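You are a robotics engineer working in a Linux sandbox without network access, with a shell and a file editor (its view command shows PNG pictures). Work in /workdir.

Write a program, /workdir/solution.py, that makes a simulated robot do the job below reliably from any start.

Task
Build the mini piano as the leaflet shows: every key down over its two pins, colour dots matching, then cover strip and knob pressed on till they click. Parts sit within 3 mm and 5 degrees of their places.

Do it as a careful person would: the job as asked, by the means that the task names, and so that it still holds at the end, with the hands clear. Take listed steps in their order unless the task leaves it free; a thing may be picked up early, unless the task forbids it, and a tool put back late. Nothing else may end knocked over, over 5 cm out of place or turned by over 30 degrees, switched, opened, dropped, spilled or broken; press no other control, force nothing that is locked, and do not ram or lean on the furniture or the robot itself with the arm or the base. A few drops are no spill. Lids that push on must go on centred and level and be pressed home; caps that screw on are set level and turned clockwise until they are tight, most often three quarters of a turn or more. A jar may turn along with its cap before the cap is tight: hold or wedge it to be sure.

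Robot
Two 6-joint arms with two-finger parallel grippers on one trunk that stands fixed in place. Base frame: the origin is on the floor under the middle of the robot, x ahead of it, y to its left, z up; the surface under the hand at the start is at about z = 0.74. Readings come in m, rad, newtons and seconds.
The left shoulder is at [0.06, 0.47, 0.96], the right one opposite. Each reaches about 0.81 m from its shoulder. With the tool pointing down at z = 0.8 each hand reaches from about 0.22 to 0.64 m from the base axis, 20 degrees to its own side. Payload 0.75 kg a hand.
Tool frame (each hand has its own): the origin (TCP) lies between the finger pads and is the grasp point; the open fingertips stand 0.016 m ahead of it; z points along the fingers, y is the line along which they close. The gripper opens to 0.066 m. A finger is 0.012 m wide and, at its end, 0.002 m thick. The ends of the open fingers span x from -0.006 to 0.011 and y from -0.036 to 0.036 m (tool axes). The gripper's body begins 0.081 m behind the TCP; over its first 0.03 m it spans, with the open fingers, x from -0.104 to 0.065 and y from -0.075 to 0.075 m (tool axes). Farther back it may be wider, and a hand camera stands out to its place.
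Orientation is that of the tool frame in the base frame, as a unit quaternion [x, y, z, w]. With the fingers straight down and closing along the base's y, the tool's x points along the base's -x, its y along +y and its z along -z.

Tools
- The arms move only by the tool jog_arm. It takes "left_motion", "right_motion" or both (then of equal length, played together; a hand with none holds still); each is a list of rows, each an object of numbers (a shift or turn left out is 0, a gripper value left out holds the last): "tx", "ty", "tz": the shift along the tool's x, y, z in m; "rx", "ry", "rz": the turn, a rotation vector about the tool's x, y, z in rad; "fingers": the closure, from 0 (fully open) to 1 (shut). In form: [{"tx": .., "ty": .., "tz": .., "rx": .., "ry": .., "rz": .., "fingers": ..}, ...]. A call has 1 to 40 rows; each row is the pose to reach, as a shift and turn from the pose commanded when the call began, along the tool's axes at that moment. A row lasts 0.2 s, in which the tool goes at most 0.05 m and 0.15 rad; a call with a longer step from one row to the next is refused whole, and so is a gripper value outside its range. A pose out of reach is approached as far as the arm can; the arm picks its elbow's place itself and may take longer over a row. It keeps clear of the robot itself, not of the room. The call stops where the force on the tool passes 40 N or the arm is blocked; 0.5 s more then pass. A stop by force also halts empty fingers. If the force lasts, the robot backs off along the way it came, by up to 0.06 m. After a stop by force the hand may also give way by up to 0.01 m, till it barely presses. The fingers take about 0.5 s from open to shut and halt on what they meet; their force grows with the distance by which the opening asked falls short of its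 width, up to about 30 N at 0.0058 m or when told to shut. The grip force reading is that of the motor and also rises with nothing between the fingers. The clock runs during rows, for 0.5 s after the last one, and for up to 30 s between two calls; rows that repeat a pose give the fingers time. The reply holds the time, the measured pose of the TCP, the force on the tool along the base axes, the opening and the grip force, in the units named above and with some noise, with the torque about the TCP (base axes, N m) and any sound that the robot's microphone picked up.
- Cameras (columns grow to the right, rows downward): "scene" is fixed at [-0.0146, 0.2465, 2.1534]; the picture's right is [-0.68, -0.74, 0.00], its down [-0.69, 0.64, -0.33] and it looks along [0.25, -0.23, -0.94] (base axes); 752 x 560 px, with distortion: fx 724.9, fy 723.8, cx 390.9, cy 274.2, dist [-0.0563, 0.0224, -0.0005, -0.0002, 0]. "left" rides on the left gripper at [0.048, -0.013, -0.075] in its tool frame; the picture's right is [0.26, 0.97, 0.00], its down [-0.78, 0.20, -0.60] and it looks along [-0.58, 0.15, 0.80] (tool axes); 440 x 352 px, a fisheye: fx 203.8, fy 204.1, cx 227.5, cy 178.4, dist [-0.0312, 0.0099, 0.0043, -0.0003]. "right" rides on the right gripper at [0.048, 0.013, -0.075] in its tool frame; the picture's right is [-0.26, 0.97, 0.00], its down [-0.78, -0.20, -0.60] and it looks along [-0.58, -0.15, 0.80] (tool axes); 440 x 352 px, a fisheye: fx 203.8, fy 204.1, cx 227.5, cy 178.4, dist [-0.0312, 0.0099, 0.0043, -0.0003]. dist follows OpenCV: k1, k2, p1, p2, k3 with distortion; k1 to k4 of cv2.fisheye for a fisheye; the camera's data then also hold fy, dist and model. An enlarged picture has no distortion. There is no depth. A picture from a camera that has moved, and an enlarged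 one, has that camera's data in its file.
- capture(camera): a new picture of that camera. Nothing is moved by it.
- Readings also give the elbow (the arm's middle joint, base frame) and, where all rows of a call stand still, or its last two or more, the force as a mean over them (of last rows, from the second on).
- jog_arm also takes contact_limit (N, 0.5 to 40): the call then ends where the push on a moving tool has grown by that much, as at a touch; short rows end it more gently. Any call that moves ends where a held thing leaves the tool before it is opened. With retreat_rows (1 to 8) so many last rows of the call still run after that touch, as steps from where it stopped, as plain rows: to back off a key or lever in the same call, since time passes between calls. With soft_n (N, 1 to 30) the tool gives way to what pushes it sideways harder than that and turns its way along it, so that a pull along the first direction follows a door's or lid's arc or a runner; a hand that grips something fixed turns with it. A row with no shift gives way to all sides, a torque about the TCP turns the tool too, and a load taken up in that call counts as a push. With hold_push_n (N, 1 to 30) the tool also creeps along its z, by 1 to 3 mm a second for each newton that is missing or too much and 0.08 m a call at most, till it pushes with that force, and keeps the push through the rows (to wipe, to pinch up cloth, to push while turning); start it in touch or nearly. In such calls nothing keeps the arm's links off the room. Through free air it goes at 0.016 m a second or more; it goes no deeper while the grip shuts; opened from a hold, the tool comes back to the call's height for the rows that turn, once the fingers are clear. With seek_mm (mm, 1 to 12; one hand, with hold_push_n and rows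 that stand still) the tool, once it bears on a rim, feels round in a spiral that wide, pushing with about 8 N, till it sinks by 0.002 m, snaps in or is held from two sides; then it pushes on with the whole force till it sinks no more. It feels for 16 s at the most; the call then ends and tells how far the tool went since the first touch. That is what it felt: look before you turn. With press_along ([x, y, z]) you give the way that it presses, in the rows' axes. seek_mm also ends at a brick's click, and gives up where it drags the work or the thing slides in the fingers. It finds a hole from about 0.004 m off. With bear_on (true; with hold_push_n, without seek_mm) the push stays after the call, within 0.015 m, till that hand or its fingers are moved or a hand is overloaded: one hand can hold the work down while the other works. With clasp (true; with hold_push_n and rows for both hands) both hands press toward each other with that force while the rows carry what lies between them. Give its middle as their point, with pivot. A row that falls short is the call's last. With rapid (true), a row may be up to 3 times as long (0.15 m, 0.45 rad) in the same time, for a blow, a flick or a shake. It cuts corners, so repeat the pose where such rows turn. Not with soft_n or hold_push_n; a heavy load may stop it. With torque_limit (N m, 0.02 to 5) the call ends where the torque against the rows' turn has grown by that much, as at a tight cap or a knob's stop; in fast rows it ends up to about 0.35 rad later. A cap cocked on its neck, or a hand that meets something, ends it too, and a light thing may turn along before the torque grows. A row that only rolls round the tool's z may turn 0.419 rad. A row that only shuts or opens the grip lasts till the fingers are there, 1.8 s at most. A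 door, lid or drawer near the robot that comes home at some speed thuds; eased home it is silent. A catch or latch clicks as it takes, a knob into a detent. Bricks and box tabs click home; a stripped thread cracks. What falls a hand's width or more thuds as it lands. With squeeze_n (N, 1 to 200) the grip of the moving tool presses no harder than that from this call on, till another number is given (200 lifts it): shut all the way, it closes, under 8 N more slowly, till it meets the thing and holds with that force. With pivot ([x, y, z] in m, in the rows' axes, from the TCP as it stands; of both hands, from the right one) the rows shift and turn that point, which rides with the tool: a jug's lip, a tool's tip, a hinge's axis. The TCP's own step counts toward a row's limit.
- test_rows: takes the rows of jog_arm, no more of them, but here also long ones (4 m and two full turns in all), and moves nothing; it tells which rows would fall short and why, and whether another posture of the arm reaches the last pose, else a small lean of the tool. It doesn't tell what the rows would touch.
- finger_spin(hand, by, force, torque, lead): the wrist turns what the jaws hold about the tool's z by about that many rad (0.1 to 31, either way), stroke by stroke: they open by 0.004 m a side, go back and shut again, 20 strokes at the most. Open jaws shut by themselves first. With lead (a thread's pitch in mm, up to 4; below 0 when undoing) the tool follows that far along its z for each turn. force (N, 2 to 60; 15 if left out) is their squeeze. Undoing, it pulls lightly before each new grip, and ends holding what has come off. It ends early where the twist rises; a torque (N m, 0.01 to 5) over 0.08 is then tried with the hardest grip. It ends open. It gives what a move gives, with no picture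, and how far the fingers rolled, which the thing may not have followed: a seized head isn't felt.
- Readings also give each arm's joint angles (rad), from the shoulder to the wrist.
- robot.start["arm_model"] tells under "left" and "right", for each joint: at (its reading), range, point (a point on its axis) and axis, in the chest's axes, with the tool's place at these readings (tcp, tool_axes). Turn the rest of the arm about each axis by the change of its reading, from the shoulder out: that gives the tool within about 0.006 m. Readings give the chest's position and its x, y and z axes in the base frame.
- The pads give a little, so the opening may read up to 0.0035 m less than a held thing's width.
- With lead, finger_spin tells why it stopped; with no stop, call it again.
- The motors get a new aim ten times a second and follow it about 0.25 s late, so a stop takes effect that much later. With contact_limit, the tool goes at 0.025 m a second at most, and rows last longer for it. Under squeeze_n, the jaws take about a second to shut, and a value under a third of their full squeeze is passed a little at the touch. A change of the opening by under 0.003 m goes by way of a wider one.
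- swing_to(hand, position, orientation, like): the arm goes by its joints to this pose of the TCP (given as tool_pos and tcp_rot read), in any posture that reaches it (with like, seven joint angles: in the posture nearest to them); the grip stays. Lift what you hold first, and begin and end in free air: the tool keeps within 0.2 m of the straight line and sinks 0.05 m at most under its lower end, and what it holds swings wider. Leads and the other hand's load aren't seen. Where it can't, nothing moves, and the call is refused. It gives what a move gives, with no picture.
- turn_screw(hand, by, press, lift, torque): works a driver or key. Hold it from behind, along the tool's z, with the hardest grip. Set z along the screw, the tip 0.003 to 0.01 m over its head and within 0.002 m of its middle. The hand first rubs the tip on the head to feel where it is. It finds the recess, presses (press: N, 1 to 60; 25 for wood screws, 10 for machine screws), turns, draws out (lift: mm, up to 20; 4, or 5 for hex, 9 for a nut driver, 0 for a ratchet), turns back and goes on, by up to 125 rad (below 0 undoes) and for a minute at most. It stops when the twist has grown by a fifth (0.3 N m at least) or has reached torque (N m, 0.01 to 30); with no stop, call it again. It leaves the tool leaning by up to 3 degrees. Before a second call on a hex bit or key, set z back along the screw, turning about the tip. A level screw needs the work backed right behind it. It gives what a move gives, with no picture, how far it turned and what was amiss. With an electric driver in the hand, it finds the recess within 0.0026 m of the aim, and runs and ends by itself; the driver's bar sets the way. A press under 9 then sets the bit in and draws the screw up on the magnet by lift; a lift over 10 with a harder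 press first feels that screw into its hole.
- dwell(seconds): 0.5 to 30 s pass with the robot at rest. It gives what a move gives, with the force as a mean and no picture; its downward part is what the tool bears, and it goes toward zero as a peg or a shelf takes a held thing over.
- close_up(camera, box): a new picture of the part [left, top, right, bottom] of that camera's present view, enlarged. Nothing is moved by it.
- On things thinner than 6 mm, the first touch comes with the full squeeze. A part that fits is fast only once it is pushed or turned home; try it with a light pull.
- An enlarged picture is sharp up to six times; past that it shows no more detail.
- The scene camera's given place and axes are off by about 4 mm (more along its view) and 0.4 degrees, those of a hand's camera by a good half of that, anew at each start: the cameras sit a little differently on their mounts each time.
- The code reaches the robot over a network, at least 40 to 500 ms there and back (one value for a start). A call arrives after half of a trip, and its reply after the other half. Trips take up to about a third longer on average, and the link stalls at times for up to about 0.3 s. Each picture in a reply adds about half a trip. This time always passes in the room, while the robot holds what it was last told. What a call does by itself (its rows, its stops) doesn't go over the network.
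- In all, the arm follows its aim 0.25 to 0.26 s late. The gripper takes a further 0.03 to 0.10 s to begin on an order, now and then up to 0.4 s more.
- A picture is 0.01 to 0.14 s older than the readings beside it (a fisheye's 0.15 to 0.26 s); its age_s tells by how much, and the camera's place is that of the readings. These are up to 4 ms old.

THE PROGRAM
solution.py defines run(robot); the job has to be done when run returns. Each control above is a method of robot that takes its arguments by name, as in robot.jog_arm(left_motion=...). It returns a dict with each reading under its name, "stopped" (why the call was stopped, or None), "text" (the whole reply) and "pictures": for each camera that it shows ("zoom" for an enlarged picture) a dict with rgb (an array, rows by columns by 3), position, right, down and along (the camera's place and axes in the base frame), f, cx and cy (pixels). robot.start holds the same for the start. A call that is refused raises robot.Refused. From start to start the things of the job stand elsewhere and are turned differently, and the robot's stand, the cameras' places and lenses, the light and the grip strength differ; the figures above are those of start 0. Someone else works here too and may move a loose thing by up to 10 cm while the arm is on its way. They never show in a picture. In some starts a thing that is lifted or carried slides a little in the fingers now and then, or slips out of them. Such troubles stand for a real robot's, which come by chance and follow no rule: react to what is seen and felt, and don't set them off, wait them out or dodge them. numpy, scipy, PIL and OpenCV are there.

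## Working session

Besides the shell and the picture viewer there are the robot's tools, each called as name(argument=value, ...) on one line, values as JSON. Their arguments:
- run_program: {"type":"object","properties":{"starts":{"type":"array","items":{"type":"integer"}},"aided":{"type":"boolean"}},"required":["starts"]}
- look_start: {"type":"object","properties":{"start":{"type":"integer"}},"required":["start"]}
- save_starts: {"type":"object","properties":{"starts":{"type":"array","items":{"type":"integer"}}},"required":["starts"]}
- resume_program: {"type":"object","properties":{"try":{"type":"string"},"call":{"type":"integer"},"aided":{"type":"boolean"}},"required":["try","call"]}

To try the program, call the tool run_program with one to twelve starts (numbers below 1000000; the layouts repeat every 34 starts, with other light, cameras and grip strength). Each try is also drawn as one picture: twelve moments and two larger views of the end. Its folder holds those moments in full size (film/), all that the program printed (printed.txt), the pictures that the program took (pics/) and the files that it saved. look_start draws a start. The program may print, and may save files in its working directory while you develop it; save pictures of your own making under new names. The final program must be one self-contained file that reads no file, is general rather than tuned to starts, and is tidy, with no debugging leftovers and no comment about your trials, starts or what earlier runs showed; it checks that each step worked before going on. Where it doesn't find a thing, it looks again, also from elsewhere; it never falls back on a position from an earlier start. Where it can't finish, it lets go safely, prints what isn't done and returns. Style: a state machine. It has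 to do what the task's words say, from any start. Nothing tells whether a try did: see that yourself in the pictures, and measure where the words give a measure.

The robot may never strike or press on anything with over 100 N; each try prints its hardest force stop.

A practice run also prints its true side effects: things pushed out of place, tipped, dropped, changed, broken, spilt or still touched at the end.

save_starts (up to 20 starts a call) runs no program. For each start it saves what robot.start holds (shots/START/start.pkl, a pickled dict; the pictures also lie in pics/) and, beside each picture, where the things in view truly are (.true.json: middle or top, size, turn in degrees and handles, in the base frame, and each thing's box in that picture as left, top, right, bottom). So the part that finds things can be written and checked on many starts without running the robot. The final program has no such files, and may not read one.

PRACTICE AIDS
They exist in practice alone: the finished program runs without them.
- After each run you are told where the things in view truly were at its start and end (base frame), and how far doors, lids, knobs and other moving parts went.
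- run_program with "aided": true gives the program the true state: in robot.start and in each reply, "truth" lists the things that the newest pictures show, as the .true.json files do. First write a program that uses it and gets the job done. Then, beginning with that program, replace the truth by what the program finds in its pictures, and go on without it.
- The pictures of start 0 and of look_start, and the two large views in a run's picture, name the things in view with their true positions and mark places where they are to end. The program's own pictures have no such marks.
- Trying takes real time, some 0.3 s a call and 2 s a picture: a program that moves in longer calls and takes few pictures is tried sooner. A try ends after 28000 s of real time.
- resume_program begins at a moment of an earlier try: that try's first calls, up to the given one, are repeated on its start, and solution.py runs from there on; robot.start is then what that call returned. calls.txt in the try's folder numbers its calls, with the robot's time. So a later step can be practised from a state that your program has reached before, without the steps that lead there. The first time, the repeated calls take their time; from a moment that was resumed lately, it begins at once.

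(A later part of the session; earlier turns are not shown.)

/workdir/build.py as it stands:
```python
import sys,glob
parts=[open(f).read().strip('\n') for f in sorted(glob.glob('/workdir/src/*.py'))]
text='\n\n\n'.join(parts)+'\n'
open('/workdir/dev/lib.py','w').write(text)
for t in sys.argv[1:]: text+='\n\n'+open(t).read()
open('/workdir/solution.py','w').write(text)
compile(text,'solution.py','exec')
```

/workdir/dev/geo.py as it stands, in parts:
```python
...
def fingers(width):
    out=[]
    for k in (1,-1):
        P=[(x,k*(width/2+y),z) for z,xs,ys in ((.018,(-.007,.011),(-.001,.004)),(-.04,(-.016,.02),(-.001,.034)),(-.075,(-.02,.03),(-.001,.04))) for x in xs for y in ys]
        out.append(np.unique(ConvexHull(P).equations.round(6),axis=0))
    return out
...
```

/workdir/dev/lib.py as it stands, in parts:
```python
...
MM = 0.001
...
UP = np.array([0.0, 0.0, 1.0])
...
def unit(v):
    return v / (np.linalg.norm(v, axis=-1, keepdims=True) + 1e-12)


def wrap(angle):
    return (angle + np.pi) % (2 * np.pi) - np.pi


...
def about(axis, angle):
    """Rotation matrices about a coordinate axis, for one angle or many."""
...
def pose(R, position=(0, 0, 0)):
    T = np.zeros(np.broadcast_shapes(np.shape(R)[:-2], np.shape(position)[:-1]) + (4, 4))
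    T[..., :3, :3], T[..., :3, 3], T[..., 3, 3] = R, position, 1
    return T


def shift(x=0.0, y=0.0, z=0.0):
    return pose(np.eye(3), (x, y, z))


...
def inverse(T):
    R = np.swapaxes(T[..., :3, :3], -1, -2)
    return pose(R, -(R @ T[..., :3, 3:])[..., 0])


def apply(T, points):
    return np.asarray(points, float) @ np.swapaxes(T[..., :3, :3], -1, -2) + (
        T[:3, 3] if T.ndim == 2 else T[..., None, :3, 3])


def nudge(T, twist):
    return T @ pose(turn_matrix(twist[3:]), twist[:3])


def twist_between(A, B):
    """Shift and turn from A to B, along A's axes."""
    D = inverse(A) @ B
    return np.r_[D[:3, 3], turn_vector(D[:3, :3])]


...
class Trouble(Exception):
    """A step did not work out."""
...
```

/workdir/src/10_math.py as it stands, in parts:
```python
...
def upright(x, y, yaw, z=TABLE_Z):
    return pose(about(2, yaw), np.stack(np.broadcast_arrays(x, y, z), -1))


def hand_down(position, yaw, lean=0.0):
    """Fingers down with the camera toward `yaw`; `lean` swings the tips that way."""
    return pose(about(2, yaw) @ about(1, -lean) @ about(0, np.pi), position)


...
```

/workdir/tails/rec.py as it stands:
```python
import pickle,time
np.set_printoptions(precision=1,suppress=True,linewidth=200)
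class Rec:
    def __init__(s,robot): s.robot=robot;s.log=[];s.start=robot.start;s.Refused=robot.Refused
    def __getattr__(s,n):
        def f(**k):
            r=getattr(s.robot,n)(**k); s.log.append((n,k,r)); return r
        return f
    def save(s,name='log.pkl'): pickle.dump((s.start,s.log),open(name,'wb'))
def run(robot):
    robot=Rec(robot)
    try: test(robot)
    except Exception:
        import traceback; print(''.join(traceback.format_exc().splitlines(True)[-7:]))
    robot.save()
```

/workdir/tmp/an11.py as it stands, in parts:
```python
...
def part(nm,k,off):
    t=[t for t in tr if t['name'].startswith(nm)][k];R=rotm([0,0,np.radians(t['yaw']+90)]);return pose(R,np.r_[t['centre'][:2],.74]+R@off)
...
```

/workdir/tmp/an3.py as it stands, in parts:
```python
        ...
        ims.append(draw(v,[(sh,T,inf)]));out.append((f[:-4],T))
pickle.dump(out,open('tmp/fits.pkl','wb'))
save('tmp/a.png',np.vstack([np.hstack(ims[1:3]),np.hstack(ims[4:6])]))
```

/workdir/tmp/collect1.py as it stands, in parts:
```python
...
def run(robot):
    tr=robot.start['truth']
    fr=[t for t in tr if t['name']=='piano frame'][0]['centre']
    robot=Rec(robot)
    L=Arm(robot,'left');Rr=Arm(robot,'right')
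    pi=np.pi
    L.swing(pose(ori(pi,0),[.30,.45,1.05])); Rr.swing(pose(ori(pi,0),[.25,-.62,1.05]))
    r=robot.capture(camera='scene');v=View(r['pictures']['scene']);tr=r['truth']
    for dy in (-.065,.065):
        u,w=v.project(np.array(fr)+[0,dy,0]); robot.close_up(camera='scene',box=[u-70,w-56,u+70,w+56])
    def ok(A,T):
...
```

```bash
cd /workdir
cat > src/20_camera.py <<'E'
# ---------------------------------------------------------------- pictures

class View:
    """A picture with its lens; `T` is the camera's pose as the robot gives it."""

    def __init__(self, picture):
        self.rgb = np.asarray(picture['rgb'])
        self.size = np.array(self.rgb.shape[1::-1])
        self.f = np.array([picture['f'], picture.get('fy', picture['f'])])
        self.centre = np.array([picture['cx'], picture['cy']]) - 0.5
        self.lens, self.dist = picture.get('model'), picture.get('dist')
        U, _, V = np.linalg.svd(np.c_[picture['right'], picture['down'], picture['along']])
        self.T = pose(U @ V, picture['position'])
        self.smooth = cv2.GaussianBlur(self.rgb.astype(np.float32), (0, 0), 0.7)

    def pixels(self, points):
        """Where points, given in the camera's axes, lie in the picture."""
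        xy, z, k = points[..., :2], points[..., 2:], self.dist
        if self.lens == 'fisheye':
            r = np.linalg.norm(xy, axis=-1, keepdims=True) + 1e-12
            angle = np.arctan2(r, z)
            return self.centre + self.f * xy / r * angle * np.polyval([*k[3::-1], 1], angle ** 2)
        xy = xy / np.maximum(z, 1e-4)
        if self.dist is not None:
            r2 = (xy ** 2).sum(-1, keepdims=True)
            p = np.array([k[3], k[2]])
            xy = xy * (np.polyval([k[4], k[1], k[0], 1], r2) + 2 * (xy @ p)[..., None]) + p * r2
        return self.centre + self.f * xy

    def shows(self, uv, margin=3):
        inside = np.all((uv > margin) & (uv < self.size - 1 - margin), -1)
        if self.lens == 'fisheye':
            inside &= np.linalg.norm(uv - self.centre, axis=-1) < 1.06 * self.f[0] - margin
        return inside


def sample(image, uv):
    uv = uv.astype(np.float32)
    return cv2.remap(image, uv[..., 0], uv[..., 1], cv2.INTER_LINEAR, borderMode=cv2.BORDER_REPLICATE)
E
cat > src/30_shapes.py <<'E'
# ---------------------------------------------------------------- outline models

EDGE = np.dtype([('point', float, 3), ('along', float, 3), ('face', float, 3), ('beyond', float, 3),
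                 ('colour', float, 3), ('radius', float), ('trust', float)])
BRIGHT = np.ones(3) / 3
RED = np.array([1.0, -0.7, -0.3])
FELT = np.array([-1.6, 2.0, -0.4])
STEEL = np.array([1.0, -0.2, 0.3])


class Shape:
    """Edge points and convex solids of a thing. Its methods take millimetres.

    An edge runs anticlockwise round its face. It is used where that face looks at
    the camera and the face beyond it does not. `colour` weighs the change of red,
    green and blue from outside to inside; `radius` rounds the edge.
    """

    def __init__(self):
        self.edges = np.zeros(0, EDGE)
        self.solids = []

    def add(self, points, along, colour, face=0, beyond=0, radius=0):
        new = np.zeros(len(points), EDGE)
        for name, value in zip(EDGE.names, (points * MM, along, face, beyond, colour, radius * MM, 1)):
            new[name] = value
        self.edges = np.concatenate([self.edges, new])

    def line(self, a, b, colour, step=5, **kind):
        a, b = np.array(a, float), np.array(b, float)
        count = max(2, round(np.linalg.norm(b - a) / step))
        self.add(a + (b - a) * (np.arange(count)[:, None] + 0.5) / count, unit(b - a), colour, **kind)

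    def ring(self, centre, radius, colour, count):
        R = about(2, np.arange(count) * 2 * np.pi / count)
        self.add(centre + radius * R[..., 0], R[..., 1], colour, face=UP)

    def rod(self, x, y, low, high, radius, colour, step=3):
        self.line((x, y, low), (x, y, high), colour, step, radius=radius)
        self.line((x, y, high), (x, y, low), colour, step, radius=radius)

    def solid(self, corners):
        self.solids.append(np.unique(ConvexHull(np.array(corners) * MM).equations.round(7), axis=0))

    def block(self, low, high, colour, step=5, floor=True, radius=0):
        """The silhouette and solid between two level outlines."""
        faces = [high] + [[low[i - 1], low[i], high[i], high[i - 1]] for i in range(len(low))]
        normals = {}
        for face in faces + [low[::-1]] * floor:
            normal = unit(np.cross(face, np.roll(face, -1, 0)).sum(0).astype(float))
            normals.update({(face[i - 1], face[i]): normal for i in range(len(face))})
        for (a, b), normal in normals.items():
            if (b, a) in normals:
                self.line(a, b, colour, step, face=normal, beyond=normals[b, a], radius=radius)
        self.solid(low + high)

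    def join(self, other, T, trust=1.0):
        """A new shape: this one, and another at pose T."""
        edges = other.edges.copy()
        edges['point'] = apply(T, edges['point'])
        for name in ('along', 'face', 'beyond'):
            edges[name] = edges[name] @ T[:3, :3].T
        edges['trust'] *= trust
        both = Shape()
        both.edges = np.concatenate([self.edges, edges])
        both.solids = self.solids + other.solids_at(T)
        return both

    def solids_at(self, T):
        back = inverse(T)
        return [planes @ back for planes in self.solids]


def rectangle(x0, x1, y0, y1, z):
    return [(x0, y0, z), (x1, y0, z), (x1, y1, z), (x0, y1, z)]


def box(x0, x1, y0, y1, z0, z1):
    return rectangle(x0, x1, y0, y1, z0), rectangle(x0, x1, y0, y1, z1)


# The frame's axes: x from the key fronts to the rear pins (x = 0), y toward the knob, z from the table.
DOTS = {'red': (180, 55, 50), 'orange': (225, 128, 52), 'yellow': (225, 190, 48), 'green': (68, 140, 68),
        'teal': (58, 152, 152), 'blue': (58, 75, 155), 'purple': (130, 65, 148), 'pink': (210, 112, 138)}
HUES = unit(np.array([np.subtract(rgb, np.mean(rgb)) for rgb in DOTS.values()]))
HEAD_Y = 82.25 - 23.5 * np.arange(8)
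SLOT_WIDTH = np.array([70.5 / 5] * 5 + [94 / 7] * 7 + [23.5])
SLOT_Y = 94 - np.cumsum(SLOT_WIDTH) + SLOT_WIDTH / 2
WHITE_SLOTS, BLACK_SLOTS = [0, 2, 4, 5, 7, 9, 11, 12], [1, 3, 6, 8, 10]
RAIL_Z, CHEEK_Z, KEY_HEIGHT, KEY_GAP = 19.6, 46.0, 16.0, 1.2
STUDS, SHAFT = [(4, 104), (4, -104)], (-89, 119)
COVER_LIP = 9.0


def frame_shape():
    shape = Shape()
    for y, hue in zip(HEAD_Y, HUES):
        for side in (1, -1):
            x, edge = -130.8 + side * 4.5, y + side * 8
            shape.line((x, y - side * 5.5, 25.3), (x, y + side * 5.5, 25.3), hue, 3, face=UP)
            shape.line((-130.8 + side * 2.5, edge, 25.3), (-130.8 - side * 2.5, edge, 25.3), hue, 2, face=UP)
    for x in (0, -65, -103):
        for side in (1, -1):
            shape.line((x + side * 8.9, -side * 90, RAIL_Z), (x + side * 8.9, side * 90, RAIL_Z),
                       FELT, 9, face=UP, beyond=(side, 0, 0))
    for y0, y1 in ((95.8, 141.9), (-111.8, -95.8)):
        shape.block(*box(-134.2, 21.2, y0 + 2.7, y1 - 2.7, 15, CHEEK_Z - 2.7), RED, 6, False, 2.7)
        shape.solid(sum(box(-136.4, 23.4, y0 + 0.5, y1 - 0.5, 0, CHEEK_Z - 0.5), []))
    for x, side in ((24, 1), (15.1, -1)):
        shape.line((x, -side * 92, 35.5), (x, side * 92, 35.5), RED, 8, face=UP, beyond=(side, 0, 0))
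    shape.solid(sum(box(15.1, 24, -96, 96, 0, 35.5), []))
    shape.solid(sum(box(-135.8, -125.8, -96, 96, 0, 25.1), []))
    for y in SLOT_Y:
        shape.rod(0, y, RAIL_Z + 2, RAIL_Z + 12, 1.93, STEEL)
    for x, y in [(-65, y) for y in SLOT_Y[BLACK_SLOTS]] + [(-103, y) for y in HEAD_Y]:
        shape.rod(x, y, RAIL_Z + 1, RAIL_Z + 4, 1.93, STEEL)
    for x, y in STUDS + [SHAFT]:
        shape.rod(x, y, CHEEK_Z + 1, CHEEK_Z + 6, 2.95, -RED, 1.7)
    return shape


def head_offset(index):
    return HEAD_Y[index] - SLOT_Y[WHITE_SLOTS[index]]


def white_shape(index):
    """A white key; its origin lies under the rear hole."""
    shape, middle = Shape(), head_offset(index)
    tail, head = (SLOT_WIDTH[WHITE_SLOTS[index]] - KEY_GAP) / 2, (23.5 - KEY_GAP) / 2
    corners = np.array([(-123, middle - head), (-83.1, middle - head), (-83.1, -tail), (12, -tail),
                        (12, tail), (-83.1, tail), (-83.1, middle + head), (-123, middle + head)])
    for a, b in zip(corners, np.roll(corners, -1, 0)):
        if np.linalg.norm(b - a) > 3:
            shape.line((*a, KEY_HEIGHT), (*b, KEY_HEIGHT), BRIGHT, 4, face=UP)
    shape.ring((-109, middle, KEY_HEIGHT), 8, HUES[index] - BRIGHT / 2, 20)
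    shape.ring((0, 0, KEY_HEIGHT), 2.55, -BRIGHT, 8)
    shape.solid(sum(box(-123, -83.1, middle - head, middle + head, 0, KEY_HEIGHT), []))
    shape.solid(sum(box(-83.1, 12, -tail, tail, 0, KEY_HEIGHT), []))
    return shape


def black_shape():
    """A black key; its origin lies under the rear hole."""
    shape = Shape()
    shape.block(*box(-82, 12, -6, 6, 0, KEY_HEIGHT), -BRIGHT, 3)
    shape.block(rectangle(-82, -20.4, -6, 6, KEY_HEIGHT), rectangle(-77, -20.4, -4.95, 4.95, 27),
                -BRIGHT, 3, False)
    shape.ring((0, 0, KEY_HEIGHT), 2.7, -BRIGHT, 8)
    return shape


def cover_shape():
    shape = Shape()
    shape.block(*box(-21, 21, -112, 112, COVER_LIP, 18), RED, 4)
    lip_edge = (np.abs(shape.edges['point'][:, 1]) < 96 * MM) & (shape.edges['point'][:, 2] < 10 * MM)
    shape.edges['point'][lip_edge, 2] = 0
    for _, y in STUDS:
        shape.ring((0, y, 18), 3.3, -RED, 12)
    return shape


def knob_shape():
    shape = Shape()
    shape.ring((0, 0, 18), 7.9, BRIGHT, 32)
    shape.rod(0, 0, 2, 14, 10.8, -BRIGHT, 1.5)
    shape.solid([(10.3 * np.cos(a), 10.3 * np.sin(a), z) for a in np.arange(8) * np.pi / 4 for z in (0, 17)])
    return shape


def fingertip_shape(opening):
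    """The fingertips' silhouettes, as the hand's own camera sees them."""
    shape, half = Shape(), opening / 2 / MM
    for side in (1, -1):
        for ends in (((-12, half + 1.9, -20), (-5.2, half, 0)), ((-5.2, half, 0), (5.2, half, 0)),
                     ((5.2, half + 0.8, 0), (9.2, half + 10.2, -20))):
            shape.line(*(np.array(ends) * (1, side, 1))[::-side], -BRIGHT, 1.2)
    return shape


def finger_shape(opening):
    """Solids that hold the fingers."""
    shape, half = Shape(), opening / 2 / MM
    for side in (1, -1):
        for sections in (((-5.7, 5.7, -0.2, 1.8, 0.3), (-19, 14, 2, 20, -38)),
                         ((-17, 17, 1, 20, -33), (-24, 29, -1, 27, -48), (-34, 34, -2, 28, -68))):
            shape.solid([(x, side * (half + y), z) for section in sections for x, y, z in rectangle(*section)])
    return shape
E
cat > src/40_tracker.py <<'E'
# ---------------------------------------------------------------- fitting outlines to a picture

def hidden(points, eye, solids):
    ray = unit(eye - points)
    points = points + 1.2 * MM * ray
    length = np.linalg.norm(eye - points, axis=1)
    blocked = np.zeros(len(points), bool)
    for planes in solids:
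        rate = ray @ planes[:, :3].T + 1e-12
        reach = -(points @ planes[:, :3].T + planes[:, 3]) / rate
        blocked |= np.where(rate < 0, reach, 0).max(1).clip(0) < np.where(rate > 0, reach, 9).min(1).clip(0, length)
    return blocked


def seen_edges(view, shape, T, covers=()):
    """The edges in sight with the thing at T in the camera: the edges, their points, and outward steps."""
    edges, eye = shape.edges, inverse(T)[:3, 3]
    ray = unit(eye - edges['point'])
    outward = unit(np.cross(edges['along'], ray))
    points = edges['point'] + edges['radius'][:, None] * outward
    facing = lambda name: (edges[name] * ray).sum(1)
    keep = ((facing('face') > 0.08) | ~edges['face'].any(1)) & (facing('beyond') <= 0)
    keep &= (np.abs(facing('along')) < 0.93) & view.shows(view.pixels(apply(T, points)))
    edges, points, outward = edges[keep], points[keep], outward[keep]
    keep = ~hidden(points + 0.4 * MM * outward, eye, shape.solids)
    for side in (2, -2):
        inside = apply(T, points + side * outward * np.linalg.norm(eye - points, axis=1)[:, None] / view.f[0])
        keep &= ~hidden(inside, np.zeros(3), covers)
    return edges[keep], points[keep], outward[keep]


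def edge_pixels(view, T, edges, points, outward):
    """Pixels of edge points, and the outward normals there."""
    uv = view.pixels(apply(T, points))
    normal = unit(view.pixels(apply(T, points + 1e-4 * edges['along'])) - uv)[:, ::-1] * (-1, 1)
    side = ((view.pixels(apply(T, points + 1e-4 * outward)) - uv) * normal).sum(1)
    return uv, normal * np.sign(side)[:, None]


def find_edges(view, uv, normal, colour, reach):
    """Offsets along the normals to the best step of the right colour, and how clear each is."""
    steps = np.arange(-2 * int(reach + 2), 2 * int(reach + 2) + 1) * 0.5
    strip = sample(view.smooth, uv[:, None] + normal[:, None] * steps[:, None])
    value, level = (strip * colour[:, None]).sum(2), strip.max(2)
    drop = value[:, :-4] - value[:, 4:]
    contrast = (drop / (level[:, :-4] / 2 + level[:, 4:] / 2 + 12))[:, 1:-1]
    contrast = contrast * ((drop[:, 1:-1] >= drop[:, :-2]) & (drop[:, 1:-1] > drop[:, 2:]))
    steps = steps[3:-3]
    best = (np.minimum(contrast, 0.4) * np.exp(-(steps / reach) ** 2)).argmax(1)
    row = np.arange(len(best))
    a, b, c = (drop[row, best + i] for i in range(3))
    offset = steps[best] + np.clip(0.25 * (a - c) / np.minimum(a - 2 * b + c, -1e-6), -0.5, 0.5)
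    return offset, np.clip((contrast[row, best] - 0.04) / 0.12, 0, 1)


class Fit:
    """The pose T of a shape in a camera, refined from a guess.

    `spread` tells how far, along the shape's axes, it may lie from `prior`.
    `share` is the part of the visible outline that the picture bears out.
    """

    def __init__(self, view, shape, T, covers=(), spread=(0.03,) * 3 + (0.2,) * 3,
                 reaches=(6, 4, 2.5, 2), prior=None):
        prior = T if prior is None else prior
        stiffness = np.diag(np.array(spread, float) ** -2)
        self.T, self.share, self.count, self.information = T, 0.0, 0, np.zeros((6, 6))
        for reach in reaches:
            edges, points, outward = seen_edges(view, shape, self.T, covers)
            if len(edges) < 8:
                self.share = 0.0
                return
            uv, normal = edge_pixels(view, self.T, edges, points, outward)
            offset, clarity = find_edges(view, uv, normal, edges['colour'], reach)
            J = np.stack([((view.pixels(apply(nudge(self.T, step), points)) - uv) * normal).sum(1)
                          for step in np.eye(6) * 1e-5], 1) / 1e-5
            pull, twist = stiffness @ twist_between(prior, self.T), np.zeros(6)
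            for scale in (1, 0.6, 0.4, 0.3):
                weight = edges['trust'] * clarity / (1 + ((offset - J @ twist) / scale / reach) ** 2) ** 2 / 0.6 ** 2
                self.information = J.T @ (J * weight[:, None])
                twist = np.linalg.solve(self.information + stiffness, J.T @ (weight * offset) - pull)
            self.T = nudge(self.T, twist)
            self.matched = (np.abs(offset - J @ twist) < 1) & (clarity > 0.2)
            self.uv, self.edges = uv + normal * (J @ twist)[:, None], edges
            self.share, self.count = self.matched.mean(), self.matched.sum()


def best_guess(view, shape, T, guesses, covers=()):
    """Of many poses near T, the one whose outline has the most contrast."""
    seen = seen_edges(view, shape, T, covers)
    if len(seen[0]) < 8:
        return T
    edges, points, outward = (array[::len(array) // 150 + 1] for array in seen)
    _, normal = edge_pixels(view, T, edges, points, outward)
    image = cv2.GaussianBlur(view.smooth, (0, 0), 1.3)
    image /= image.max(2, keepdims=True) / 2 + 40
    scores = []
    for some in np.array_split(guesses, len(guesses) // 1000 + 1):
        uv = view.pixels(apply(some, points))
        change = ((sample(image, uv - 2 * normal) - sample(image, uv + 2 * normal)) * edges['colour']).sum(2)
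        scores.append(change.clip(-0.3, 0.3) @ edges['trust'])
    return guesses[np.concatenate(scores).argmax()]


def grid(*axes):
    return np.stack(np.meshgrid(*axes, indexing='ij'), -1).reshape(-1, len(axes))
E
cat > src/50_arm.py <<'E'
# ---------------------------------------------------------------- arms

JOINTS = [0, 1, 3, 4, 5, 6]
UPPER_ARM = np.array([0.0595, 0.0, 0.3])
FOREARM = np.array([0.0, 0.0, 0.3])
WRIST_TO_TCP = 0.1998
TCP_TO_TIP = shift(0.002, 0.0, 0.016)
FULL_OPENING = 0.066
JOINT_STEP = np.array([0.08, 0.05, 0.06, 0.14, 0.14, 0.14])
ROW_NAMES = ('tx', 'ty', 'tz', 'rx', 'ry', 'rz')


def forward(q):
    """TCP poses relative to the shoulder."""
    q = np.moveaxis(np.asarray(q, float), -1, 0)
    upper = about(2, q[0]) @ about(1, q[1])
    fore = upper @ about(1, q[2])
    R = fore @ about(2, q[3]) @ about(1, q[4]) @ about(2, q[5])
    return pose(R, upper @ UPPER_ARM + fore @ FOREARM + R[..., 2] * WRIST_TO_TCP)


def backward(T):
    """Elbow-up joint angles for TCP poses relative to the shoulder; nan out of reach."""
    x, y, z = np.moveaxis(T[..., :3, 3] - T[..., :3, 2] * WRIST_TO_TCP, -1, 0)
    a, b, crank = np.linalg.norm(UPPER_ARM), FOREARM[2], np.arctan2(UPPER_ARM[0], UPPER_ARM[2])
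    with np.errstate(invalid='ignore'):
        bend = np.arccos((x * x + y * y + z * z - a * a - b * b) / (2 * a * b))
    q0 = np.arctan2(y, x)
    q1 = np.arctan2(np.hypot(x, y), z) - np.arctan2(b * np.sin(bend), a + b * np.cos(bend)) - crank
    q2 = bend + crank
    W = about(1, -q1 - q2) @ about(2, -q0) @ T[..., :3, :3]
    return np.stack([q0, q1, q2, np.arctan2(W[..., 1, 2], W[..., 0, 2]),
                     np.arccos(np.clip(W[..., 2, 2], -1, 1)),
                     np.arctan2(W[..., 2, 1], -W[..., 2, 0])], -1)


def route(start, end, pace):
    """Postures, one a row, that take the TCP round the shoulder at an even rate of climb."""
    def at(share):
        q = start + (end - start) * share[:, None]
        T = forward(q)
        polar = np.array([(np.hypot(x, y), np.arctan2(y, x), z) for x, y, z in forward([start, end])[:, :3, 3]])
        radius, angle, z = (polar[0] + (polar[1] - polar[0]) * share[:, None]).T
        T[:, :3, 3] = np.c_[radius * np.cos(angle), radius * np.sin(angle), z]
        change = wrap(backward(T) - q)
        return q + change if np.all(np.abs(change) < 0.6) else q

    share = np.linspace(0, 1, 17)
    q = at(share)
    T = forward(q)
    steps = np.array([twist_between(a, b) for a, b in zip(T, T[1:])])
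    rows = np.max([np.abs(np.diff(q, axis=0) / JOINT_STEP).max(1),
                   np.linalg.norm(steps[:, :3], axis=1) / pace,
                   np.linalg.norm(steps[:, 3:], axis=1) / 0.12], 0)
    rows = np.r_[0, np.cumsum(rows + 1e-9)]
    count = int(rows[-1]) + 2
    ease = np.minimum(1, 0.55 * np.minimum(np.arange(1, count + 1), np.arange(count, 0, -1)))
    return at(np.interp(np.r_[0, np.cumsum(ease)] / ease.sum() * rows[-1], rows, share))


def joint_play(q):
    """Sag of the soft joints under gravity, and half the width of their dead band."""
    reach = np.hypot(*forward(q)[:2, 3])
    fore = reach - (about(1, q[1]) @ UPPER_ARM)[0]
    sag = np.array([0, 2 + 44 * reach, 13 - 28 * fore, 0, 0, 0])
    band = np.array([2.4, 9 + 24 * reach, 1 + 28 * fore, 3, 4.5, 4.5])
    return sag * 1e-3, band * 1e-3


class Arm:
    """One arm. Its poses are those of the point between the fingertips.

    `errors` holds what the readings are off by: six joint angles and the shoulder's place.
    """

    def __init__(self, robot, side):
        self.robot, self.side = robot, side
        model = robot.start['arm_model'][side]
        mirror = np.sign(model['axis'][0][2])
        self.signs = np.array([mirror, 1, 1, mirror, 1, mirror])
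        chest = pose(np.array(robot.start['chest axes']).T, robot.start['chest position'])
        self.shoulder = chest @ shift(*model['point'][1])
        self.limits = np.array(model['range'])[JOINTS]
        tcp = self.shoulder @ forward(np.array(model['at'])[JOINTS] * self.signs)
        self.given_mount = inverse(tcp) @ View(robot.start['pictures'][side]).T
        self.mount = inverse(TCP_TO_TIP) @ self.given_mount
        self.errors = np.zeros(9)
        self.doubt = np.diag([0.025, 0.02, 0.02, 0.05, 0.04, 0.05, 0.008, 0.008, 0.004]) ** 2
        self.extra_lag = np.zeros((3, 6))
        self.read(robot.start)
        self.command, self.command_known = self.q.copy(), False

    def read(self, reply):
        self.reply = reply
        self.q = np.array(reply[self.side + '_joint angles'])[JOINTS] * self.signs
        self.opening = reply[self.side + '_grip_width']

    def tip(self, q=None, errors=None):
        q = self.q if q is None else q
        errors = self.errors if errors is None else errors
        return shift(*errors[6:]) @ self.shoulder @ forward(q + errors[:6]) @ TCP_TO_TIP

    def camera(self):
        return self.tip() @ self.mount

    def solve(self, T):
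        base = shift(*self.errors[6:]) @ self.shoulder
        return wrap(backward(inverse(base) @ T @ inverse(TCP_TO_TIP)) - self.errors[:6])

    def allows(self, q, margin=0.0):
        """Whether postures keep off the joints' ends, the straight elbow and the straight wrist."""
        low = np.maximum(self.limits[:, 0] + 0.03, [-1.6, -9, 0.42, -1.7, 0.2, -9])
        high = np.minimum(self.limits[:, 1] - 0.03, [1.6, 9, 2.8, 1.7, 9, 9])
        return np.all((q > low + margin) & (q < high - margin), -1)

    def look(self):
        return View(self.robot.capture(camera=self.side)['pictures'][self.side])

    def finger_solids(self):
        return finger_shape(self.opening).solids_at(inverse(self.mount))

    def calibrate(self, fit, true_pose):
        """Corrects `errors` by a fit of something whose pose is known."""
        noise = np.linalg.inv(fit.information + np.eye(6)) + np.diag([1 * MM] * 3 + [0.004] * 3) ** 2
        miss = lambda errors: twist_between(true_pose, self.tip(errors=errors) @ self.mount @ fit.T)
        errors = self.errors
        for _ in range(3):
            J = np.stack([miss(errors + step) - miss(errors - step) for step in np.eye(9) * 1e-4], 1) / 2e-4
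            gain = self.doubt @ J.T @ np.linalg.inv(J @ self.doubt @ J.T + noise)
            errors = self.errors - gain @ (miss(errors) + J @ (self.errors - errors))
        self.errors, self.doubt = errors, self.doubt - gain @ J @ self.doubt

    def send(self, commands, opening=None, **options):
        """Plays joint commands, one a row. Returns whether they ran to their end."""
        for first in range(0, len(commands), 40):
            some, origin = commands[first:first + 40], forward(self.command)
            rows = [dict(zip(ROW_NAMES, twist_between(origin, T).tolist())) for T in forward(some)]
            if opening is not None:
                rows[0]['fingers'] = float(np.clip(1 - opening / FULL_OPENING, 0, 1))
            self.read(self.robot.jog_arm(**{self.side + '_motion': rows}, **options))
            if self.reply['stopped']:
                self.command, self.command_known = self.q.copy(), False
                return False
            self.command = np.array(some[-1])
        return True

    def set_fingers(self, opening, **options):
        self.send([self.command], opening, **options)

    def settle_command(self):
        """An absolute order, in free air, after which the commanded pose is known."""
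        q = self.q - joint_play(self.q)[0]
        T = self.shoulder @ forward(q)
        self.read(self.robot.swing_to(hand=self.side, position=T[:3, 3].tolist(),
                                      orientation=Rotation.from_matrix(T[:3, :3]).as_quat().tolist(),
                                      like=np.insert(q * self.signs, 2, 0).tolist()))
        self.command, self.command_known = q, not self.reply['stopped']

    def move_joints(self, goal, pace=0.04, exact=True, free=True, opening=None):
        """Moves with each joint's command led by its sag and dead band, and ends inside the band."""
        path = route(self.q, goal, pace)
        ways = np.sign(np.gradient(path, axis=0)).astype(int) * (np.ptp(path, axis=0) > 0.8e-3)
        joints, commands = np.arange(6), []
        for q, way in zip(path, ways):
            sag, band = joint_play(q)
            commands.append(q - sag + way * band - self.extra_lag[way, joints])
        if exact:
            commands += [commands[-1]] * 2 + [goal - sag - self.extra_lag[0]]
        if not self.send(commands, opening):
            return False
        if exact and free:
            moved = (np.abs(goal - path[0]) > 3e-3) & (way != 0)
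            miss = np.clip(self.q - goal, -8e-3, 8e-3) * moved
            self.extra_lag += 0.15 * miss
            self.extra_lag[way, joints] += 0.2 * miss
        return True

    def move(self, T, **how):
        goal = self.solve(T)
        if not self.allows(goal):
            raise Trouble('a pose is out of the %s arm\'s reach' % self.side)
        for slowness in (1, 2, 4):
            if self.move_joints(goal, **{**how, 'pace': how.get('pace', 0.04) / slowness}):
                return
        raise Trouble('the %s arm was stopped: %s' % (self.side, self.reply['stopped']))
E
python3 build.py; cat > dev/dbg.py <<'E'
import sys,pickle; sys.path.insert(0,'/workdir/dev')
from lib import *
np.set_printoptions(precision=1,suppress=True,linewidth=200)
def draw(view,fits=(),scale=2,gain=.7,covers=()):
    im=(255*(view.rgb/255)**gain).astype(np.uint8)
    if covers:
        g=grid(np.linspace(-1.2,1.2,300),np.linspace(-1,1,250));a=np.linalg.norm(g,axis=1,keepdims=True)+1e-9;P=np.c_[g/a*np.sin(a),np.cos(a)]*.3
        uv=view.pixels(P[hidden(P,np.zeros(3),covers)]);uv=uv[view.shows(uv)].round().astype(int);im[uv[:,1],uv[:,0],2]=160
    im=cv2.resize(im,None,fx=scale,fy=scale,interpolation=cv2.INTER_CUBIC)
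    for f,col in zip(fits,[(0,255,255),(0,255,0),(255,255,0)]*9):
        if not hasattr(f,'uv'): continue
        for u,ok in zip(f.uv,f.matched): cv2.circle(im,tuple(np.round(((u+.5)*scale-.5)*8).astype(int)),8,col if ok else (255,0,255),-1,cv2.LINE_AA,3)
    return im
def save(path,rgb): cv2.imwrite(path,np.ascontiguousarray(rgb[:,:,::-1]))
def tile(ims,cols):
    ims=list(ims);ims+=[0*ims[0]]*(-len(ims)%cols);return np.vstack([np.hstack(ims[i:i+cols]) for i in range(0,len(ims),cols)])
def load(p): return pickle.load(open(p,'rb'))
E
cat > tmp/an16.py <<'E'
import sys; sys.path.insert(0,'dev')
from dbg import *
import time
st,log=load('runs/007_start4/log.pkl')
class R: start=st
A=Arm(R,'right');ims=[]
I=[i for i,l in enumerate(log) if l[0]=='capture'][:5]
for i in I:
    A.read(log[i-1][2]);v=View(log[i][2]['pictures']['right']);t=time.time()
    f=Fit(v,fingertip_shape(A.opening),inverse(A.mount),spread=[.004]*3+[.002]*3,reaches=(9,6,4,2.5,2))
    print(A.opening,twist_between(inverse(A.mount),f.T)*1e3,f.share,time.time()-t)
    M=A.mount;A.mount=inverse(f.T);ims.append(draw(v,[f],1,.5,A.finger_solids()));A.mount=M
save('tmp/a.png',tile([ims[0],ims[3],ims[4]],3))
E
python3 tmp/an16.py
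```

```text
0.0659 [-0.2  2.  -0.   0.7  0.1 -1.3] 0.8152173913043478 0.024650096893310547
0.046 [-0.3  2.   0.2  1.1  0.4 -1.8] 0.967391304347826 0.02717900276184082
0.0297 [ 0.1  2.1 -0.7  0.9  0.2 -1.3] 1.0 0.015265703201293945
0.02 [-0.3  2.   0.4  0.8  0.1 -0.9] 1.0 0.021384239196777344
0.0099 [-0.1  2.  -0.2  1.2  0.1 -0.7] 1.0 0.01667046546936035
```

View /workdir/tmp/a.png

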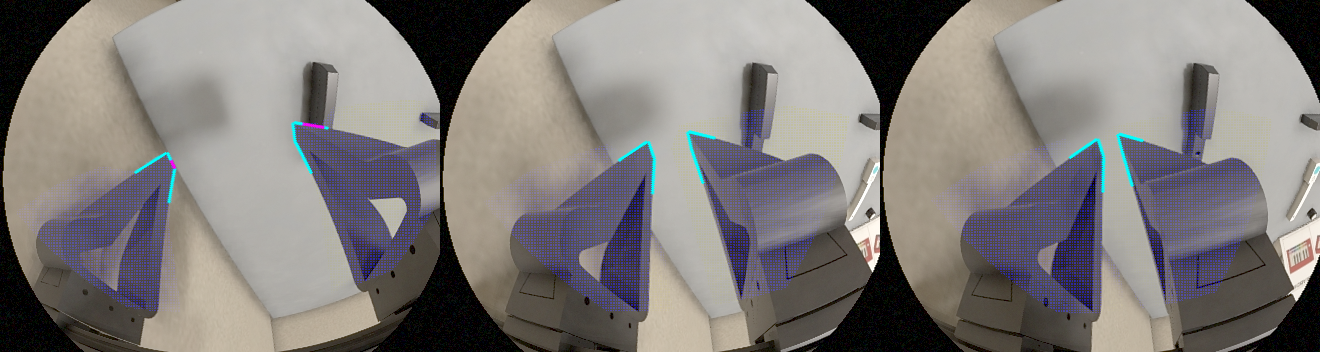

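```bash
cd /workdir; python3 - <<'E'
s=open('src/30_shapes.py').read()
s=s.replace("""((-17, 17, 1, 20, -33), (-24, 29, -1, 27, -48), (-34, 34, -2, 28, -68))):""","""((-18, 13, 2, 20, -36), (-24, 25, 2, 28, -49), (-38, 32, 2, 40, -68),
                          (-38, 32, 2, 60, -90))):""")
open('src/30_shapes.py','w').write(s)
E
cat > src/35_parts.py <<'E'
# ---------------------------------------------------------------- parts

class Part:
    """A loose part. `seat` is its place in the frame, `holes` what must meet the pins."""

    def __init__(self, name, shape, seat, holes, width, height):
        self.name, self.shape, self.seat = name, shape, seat
        self.holes = np.array(holes, float) * MM
        self.width, self.height = width * MM, height * MM
        self.pose = None


def place_mm(x, y, z):
    return shift(x * MM, y * MM, z * MM)


def make_parts():
    black = black_shape()
    parts = [Part('black key', black, place_mm(0, SLOT_Y[slot], RAIL_Z), [(0, 0, 0), (-65, 0, 0)], 12, 27)
             for slot in BLACK_SLOTS]
    parts += [Part(colour + ' key', white_shape(i), place_mm(0, SLOT_Y[WHITE_SLOTS[i]], RAIL_Z),
                   [(0, 0, 0), (-103, head_offset(i), 0)], 23.5 - KEY_GAP, KEY_HEIGHT)
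              for i, colour in enumerate(DOTS)]
    parts.append(Part('cover strip', cover_shape(), place_mm(STUDS[0][0], 0, CHEEK_Z - COVER_LIP),
                      [(0, y, COVER_LIP) for _, y in STUDS], 42, 18))
    parts.append(Part('knob', knob_shape(), place_mm(*SHAFT, CHEEK_Z), [(0, 0, 0)], 22, 18))
    return parts
E
cat > tails/aid.py <<'E'
def truth_pose(t):
    yaw=np.radians(t['yaw']+90);n=t['name']
    T=upright(t['centre'][0],t['centre'][1],yaw)
    if n=='piano frame': return T@shift(.0565,-.015)
    if n.startswith('black'): return T@shift(.035)
    if 'dot' in n: return T@shift(.0555,-head_offset(list(DOTS).index(n.split('-')[0]))*MM)
    return T
FITS=[]
_init=Fit.__init__
def _logged(s,view,shape,T,covers=(),*a,**k):
    _init(s,view,shape,T,covers,*a,**k)
    if hasattr(s,'uv'): FITS.append((getattr(view,'index',-1),s.uv.astype(np.float32),s.matched,s.T,s.share))
Fit.__init__=_logged
_look=Arm.look
def _look2(s):
    v=_look(s);v.index=len(s.robot.log)-1;return v
Arm.look=_look2
def _save(s,name='log.pkl'): pickle.dump((s.start,s.log),open(name,'wb'));pickle.dump(FITS,open('fits.pkl','wb'))
Rec.save=_save
E
cat > tails/t2.py <<'E'
def idx(A): return '[%d]'%(len(A.robot.log)-1)
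def calibrate(A,F,FS):
    for k,(yaw,lean) in enumerate([(np.pi,0),(np.pi/2,0),(-.2,.3),(-np.pi/2,-.1)]):
        c=apply(F,[-.056,.015,0]);h=np.array([np.cos(yaw),np.sin(yaw),0])
        A.move(hand_down(c+h*(.02-lean*.12)+[0,0,.16],yaw,lean));v=A.look()
        if k==0:
            f=Fit(v,fingertip_shape(A.opening),inverse(A.mount),spread=[.004]*3+[.002]*3,reaches=(9,6,4,2.5,2));print('fingers',twist_between(inverse(A.mount),f.T)*1e3,f.share);A.mount=inverse(f.T)
        T=inverse(A.camera())@F;cov=A.finger_solids()
        mid=unit(apply(T,[-.056,.015,.02]));a=unit(np.cross(mid,[0,1,0]));b=np.cross(mid,a);g=np.arange(-32,33,2.5)/204
        R=Rotation.from_rotvec(grid(g,g,np.arange(-3,4)*.035)@np.array([a,b,mid])).as_matrix()
        T=best_guess(v,FS,T,pose(R)@T,cov);f=Fit(v,FS,T,cov,reaches=(8,5,3,2,2))
        print(idx(A),'frame',twist_between(F,A.camera()@f.T)*1e3,round(f.share,2));A.calibrate(f,F)
    print('errors',A.errors*1e3)
def locate(A,p,span=0):
    v=A.look();C=inverse(A.camera());T=C@p.pose;cov=A.finger_solids()
    if span:
        g=np.arange(-span,span+1e-4,.0015);G=grid(g,g,np.arange(-2,3)*.03);mid=shift(*p.shape.edges['point'].mean(0)[:2])
        T=best_guess(v,p.shape,T,T@mid@upright(*G.T,0)@inverse(mid),cov)
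    f=Fit(v,p.shape,T,cov,spread=[.005,.005,.002,.006,.006,.05]);new=A.camera()@f.T
    print(idx(A),'locate',twist_between(p.pose,new)*1e3,round(f.share,2));p.pose=new
def in_hand(A,p,v,spread=(.002,.001,.002,.02,.03,.02)):
    f=Fit(v,p.shape,inverse(A.mount)@p.held,A.finger_solids(),spread=spread);new=A.mount@f.T
    d=twist_between(p.held,new)*1e3;p.held=new;return f,d
def pick(A,p,grip):
    A.set_fingers(.066)
    A.move(shift(z=.06)@p.pose@grip);locate(A,p,.012)
    clear=p.height-grip[2,3]+.008
    A.move(shift(z=clear)@p.pose@grip,opening=min(.066,p.width+.02));locate(A,p)
    A.move(p.pose@grip,pace=.006);locate(A,p);print('  at grip',twist_between(grip,inverse(p.pose)@A.tip())*1e3)
    p.held=inverse(A.tip())@p.pose
    A.set_fingers(0,squeeze_n=SQ);print('  opening',A.opening,A.reply[A.side+'_grip_force'],A.reply['stopped'])
    A.move(shift(z=.05)@A.tip(),pace=.012);f,d=in_hand(A,p,A.look());print(idx(A),'held',d,round(f.share,2),A.opening)
def raised(A,z):
    T=A.tip();T[2,3]=max(T[2,3],z);A.move(T,exact=False)
def measure(A,p,S):
    v=A.look();f,d=in_hand(A,p,v)
    g=Fit(v,S.shape,inverse(A.camera())@S.F,A.finger_solids()+p.shape.solids_at(f.T),spread=[.002]*3+[.01]*3);F=A.camera()@g.T
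    e=(apply(inverse(p.seat)@inverse(F)@A.tip()@p.held,p.holes)-p.holes)*1e3
    print(idx(A),'err',e.ravel(),'slip',d,round(f.share,2),'F',twist_between(S.F,F)*1e3,round(g.share,2),g.count);S.F=F;return e
def place(A,p,S,heights):
    for h in heights:
        for k in range(3):
            A.move(S.F@shift(z=h*MM)@p.seat@inverse(p.held),pace=.04 if h>40 else .005,free=h>20);e=measure(A,p,S)
            if h>40 or h==heights[-1] or abs(e[:,:2]).max()<.7: break
    A.set_fingers(p.width+.005);A.move(shift(z=.03)@A.tip(),pace=.008);A.set_fingers(.066)
    v=A.look();g=Fit(v,S.shape,inverse(A.camera())@S.F,A.finger_solids()+p.shape.solids_at(inverse(A.camera())@S.F@p.seat),spread=[.002]*3+[.01]*3)
    f=Fit(v,p.shape,g.T@p.seat,A.finger_solids()+S.shape.solids_at(g.T),spread=[.002,.002,.004,.03,.05,.02])
    print(idx(A),'SEATED',p.name,twist_between(g.T@p.seat,f.T)*1e3,round(f.share,2),round(g.share,2));S.shape=S.shape.join(p.shape,p.seat,.3)
SQ=20
def test(robot):
    A=Arm(robot,'right');L=Arm(robot,'left');A.settle_command();L.settle_command()
    L.move(hand_down((.3,.45,1.0),np.pi),exact=False);A.move(hand_down((.3,-.62,1.0),np.pi),exact=False)
    tr=robot.capture(camera='scene')['truth'];P=make_parts()
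    class S: F=truth_pose([t for t in tr if t['name']=='piano frame'][0]);shape=frame_shape()
    calibrate(A,S.F,S.shape)
    near=lambda x,y:truth_pose(min(tr,key=lambda t:np.hypot(t['centre'][0]-x,t['centre'][1]-y)))
    for p,xy,yaw,lean in ((P[0],(.378,-.544),np.pi,-.1),(P[1],(.42,-.336),0,.3),(P[6],(.525,-.488),np.pi,-.1),(P[12],(.31,-.352),0,.3)):
        p.pose=near(*xy);black=p.name[0]=='b' and p.width<.015
        grip=hand_down((-.045 if black else -.094,0 if black else p.holes[1,1],.009+.0052*abs(lean)),yaw,lean)
        raised(A,.86);pick(A,p,grip);raised(A,.86);place(A,p,S,(60,27,13,2) if black else (60,31,18.5,9))
    raised(A,.9)
E
python3 build.py tails/rec.py tails/aid.py tails/t2.py
```

```text
(no output)
```

run_program(starts=[4], aided=true)

```text
start 4: the program ran to its end; ended at 13 s after 5 calls; force stops 0; side effects: none; picture: runs/012_start4/film.png
truly, at the start (base frame, m): red-dot piano key middle [0.378, 0.11, 0.748], turned -91.0 degrees; orange-dot piano key middle [0.525, -0.488, 0.748], turned -89.0 degrees; yellow-dot piano key middle [0.601, 0.184, 0.748], turned 97.0 degrees; green-dot piano key middle [0.367, 0.181, 0.748], turned -75.0 degrees; teal-dot piano key middle [0.559, -0.331, 0.748], turned -99.0 degrees; blue-dot piano key middle [0.43, 0.041, 0.748], turned -100.0 degrees; purple-dot piano key middle [0.604, 0.115, 0.748], turned -109.0 degrees; pink-dot piano key middle [0.31, -0.352, 0.748], turned 170.0 degrees; black piano key middle [0.386, 0.265, 0.753], turned -87.0 degrees; black piano key middle [0.622, -0.103, 0.753], turned -172.0 degrees; black piano key middle [0.6, 0.289, 0.753], turned -81.0 degrees; black piano key middle [0.378, -0.544, 0.753], turned -104.0 degrees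; black piano key middle [0.42, -0.336, 0.753], turned -8.0 degrees; cover strip middle [0.318, -0.122, 0.749], turned -95.0 degrees; volume knob middle [0.663, -0.242, 0.749], turned -80.0 degrees; piano frame middle [0.463, -0.132, 0.768], turned -90.0 degrees
truly, at the end (base frame, m): red-dot piano key middle [0.378, 0.11, 0.748], turned -91.0 degrees; orange-dot piano key middle [0.525, -0.488, 0.748], turned -89.0 degrees; yellow-dot piano key middle [0.601, 0.184, 0.748], turned 97.0 degrees; green-dot piano key middle [0.367, 0.181, 0.748], turned -75.0 degrees; teal-dot piano key middle [0.559, -0.331, 0.748], turned -99.0 degrees; blue-dot piano key middle [0.43, 0.041, 0.748], turned -100.0 degrees; purple-dot piano key middle [0.604, 0.115, 0.748], turned -109.0 degrees; pink-dot piano key middle [0.31, -0.352, 0.748], turned 170.0 degrees; black piano key middle [0.386, 0.265, 0.753], turned -87.0 degrees; black piano key middle [0.622, -0.103, 0.753], turned -172.0 degrees; black piano key middle [0.6, 0.289, 0.753], turned -81.0 degrees; black piano key middle [0.378, -0.544, 0.753], turned -104.0 degrees; black piano key middle [0.42, -0.336, 0.753], turned -8.0 degrees; cover strip middle [0.318, -0.122, 0.749], turned -95.0 degrees; volume knob middle [0.663, -0.242, 0.749], turned -80.0 degrees; brown mailer right front ear middle [0.322, 0.51, 0.741], turned to -0.0 degrees (shut 90.0, open 0.0)
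truly, parts that move: brown mailer right front ear turns from 90 (shut) to 0 (open) degrees: -0 at the start, -0 to -0 on the way, -0 at the end
         ~~~~^^^^^^^
  File "solution.py", line 746, in test
    class S: F=truth_pose([t for t in tr if t['name']=='piano frame'][0]);shape=frame_shape()
  File "solution.py", line 746, in S
    class S: F=truth_pose([t for t in tr if t['name']=='piano frame'][0]);shape=frame_shape()
                          ~~~~~~~~~~~~~~~~~~~~~~~~~~~~~~~~~~~~~~~~~~~^^^
IndexError: list index out of range
```

```bash
cd /workdir; sed -i "s/tr=robot.capture(camera='scene')\['truth'\]/tr=robot.start['truth']/" tails/t2.py; python3 build.py tails/rec.py tails/aid.py tails/t2.py; cat > tmp/show.py <<'E'
import sys; sys.path.insert(0,'/workdir/dev')
from dbg import *
import glob
d=glob.glob('/workdir/runs/%s*'%sys.argv[1])[0];st,log=load(d+'/log.pkl');F=load(d+'/fits.pkl');cols=int(sys.argv[2]);scale=float(sys.argv[3]);ims=[]
for a in sys.argv[4:]:
    i=int(a.strip('r'));v=View(list(log[i][2]['pictures'].values())[0]);fs=[]
    for k,uv,m,T,sh in F:
        if k==i and 'r' not in a: fs.append(type('f',(),dict(uv=uv,matched=m)))
    im=draw(v,fs[-3:],scale);cv2.putText(im,a,(4,18),0,.6,(255,255,0),2);ims.append(im)
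save('/workdir/tmp/a.png',tile(ims,cols))
E
```

```text
(no output)
```

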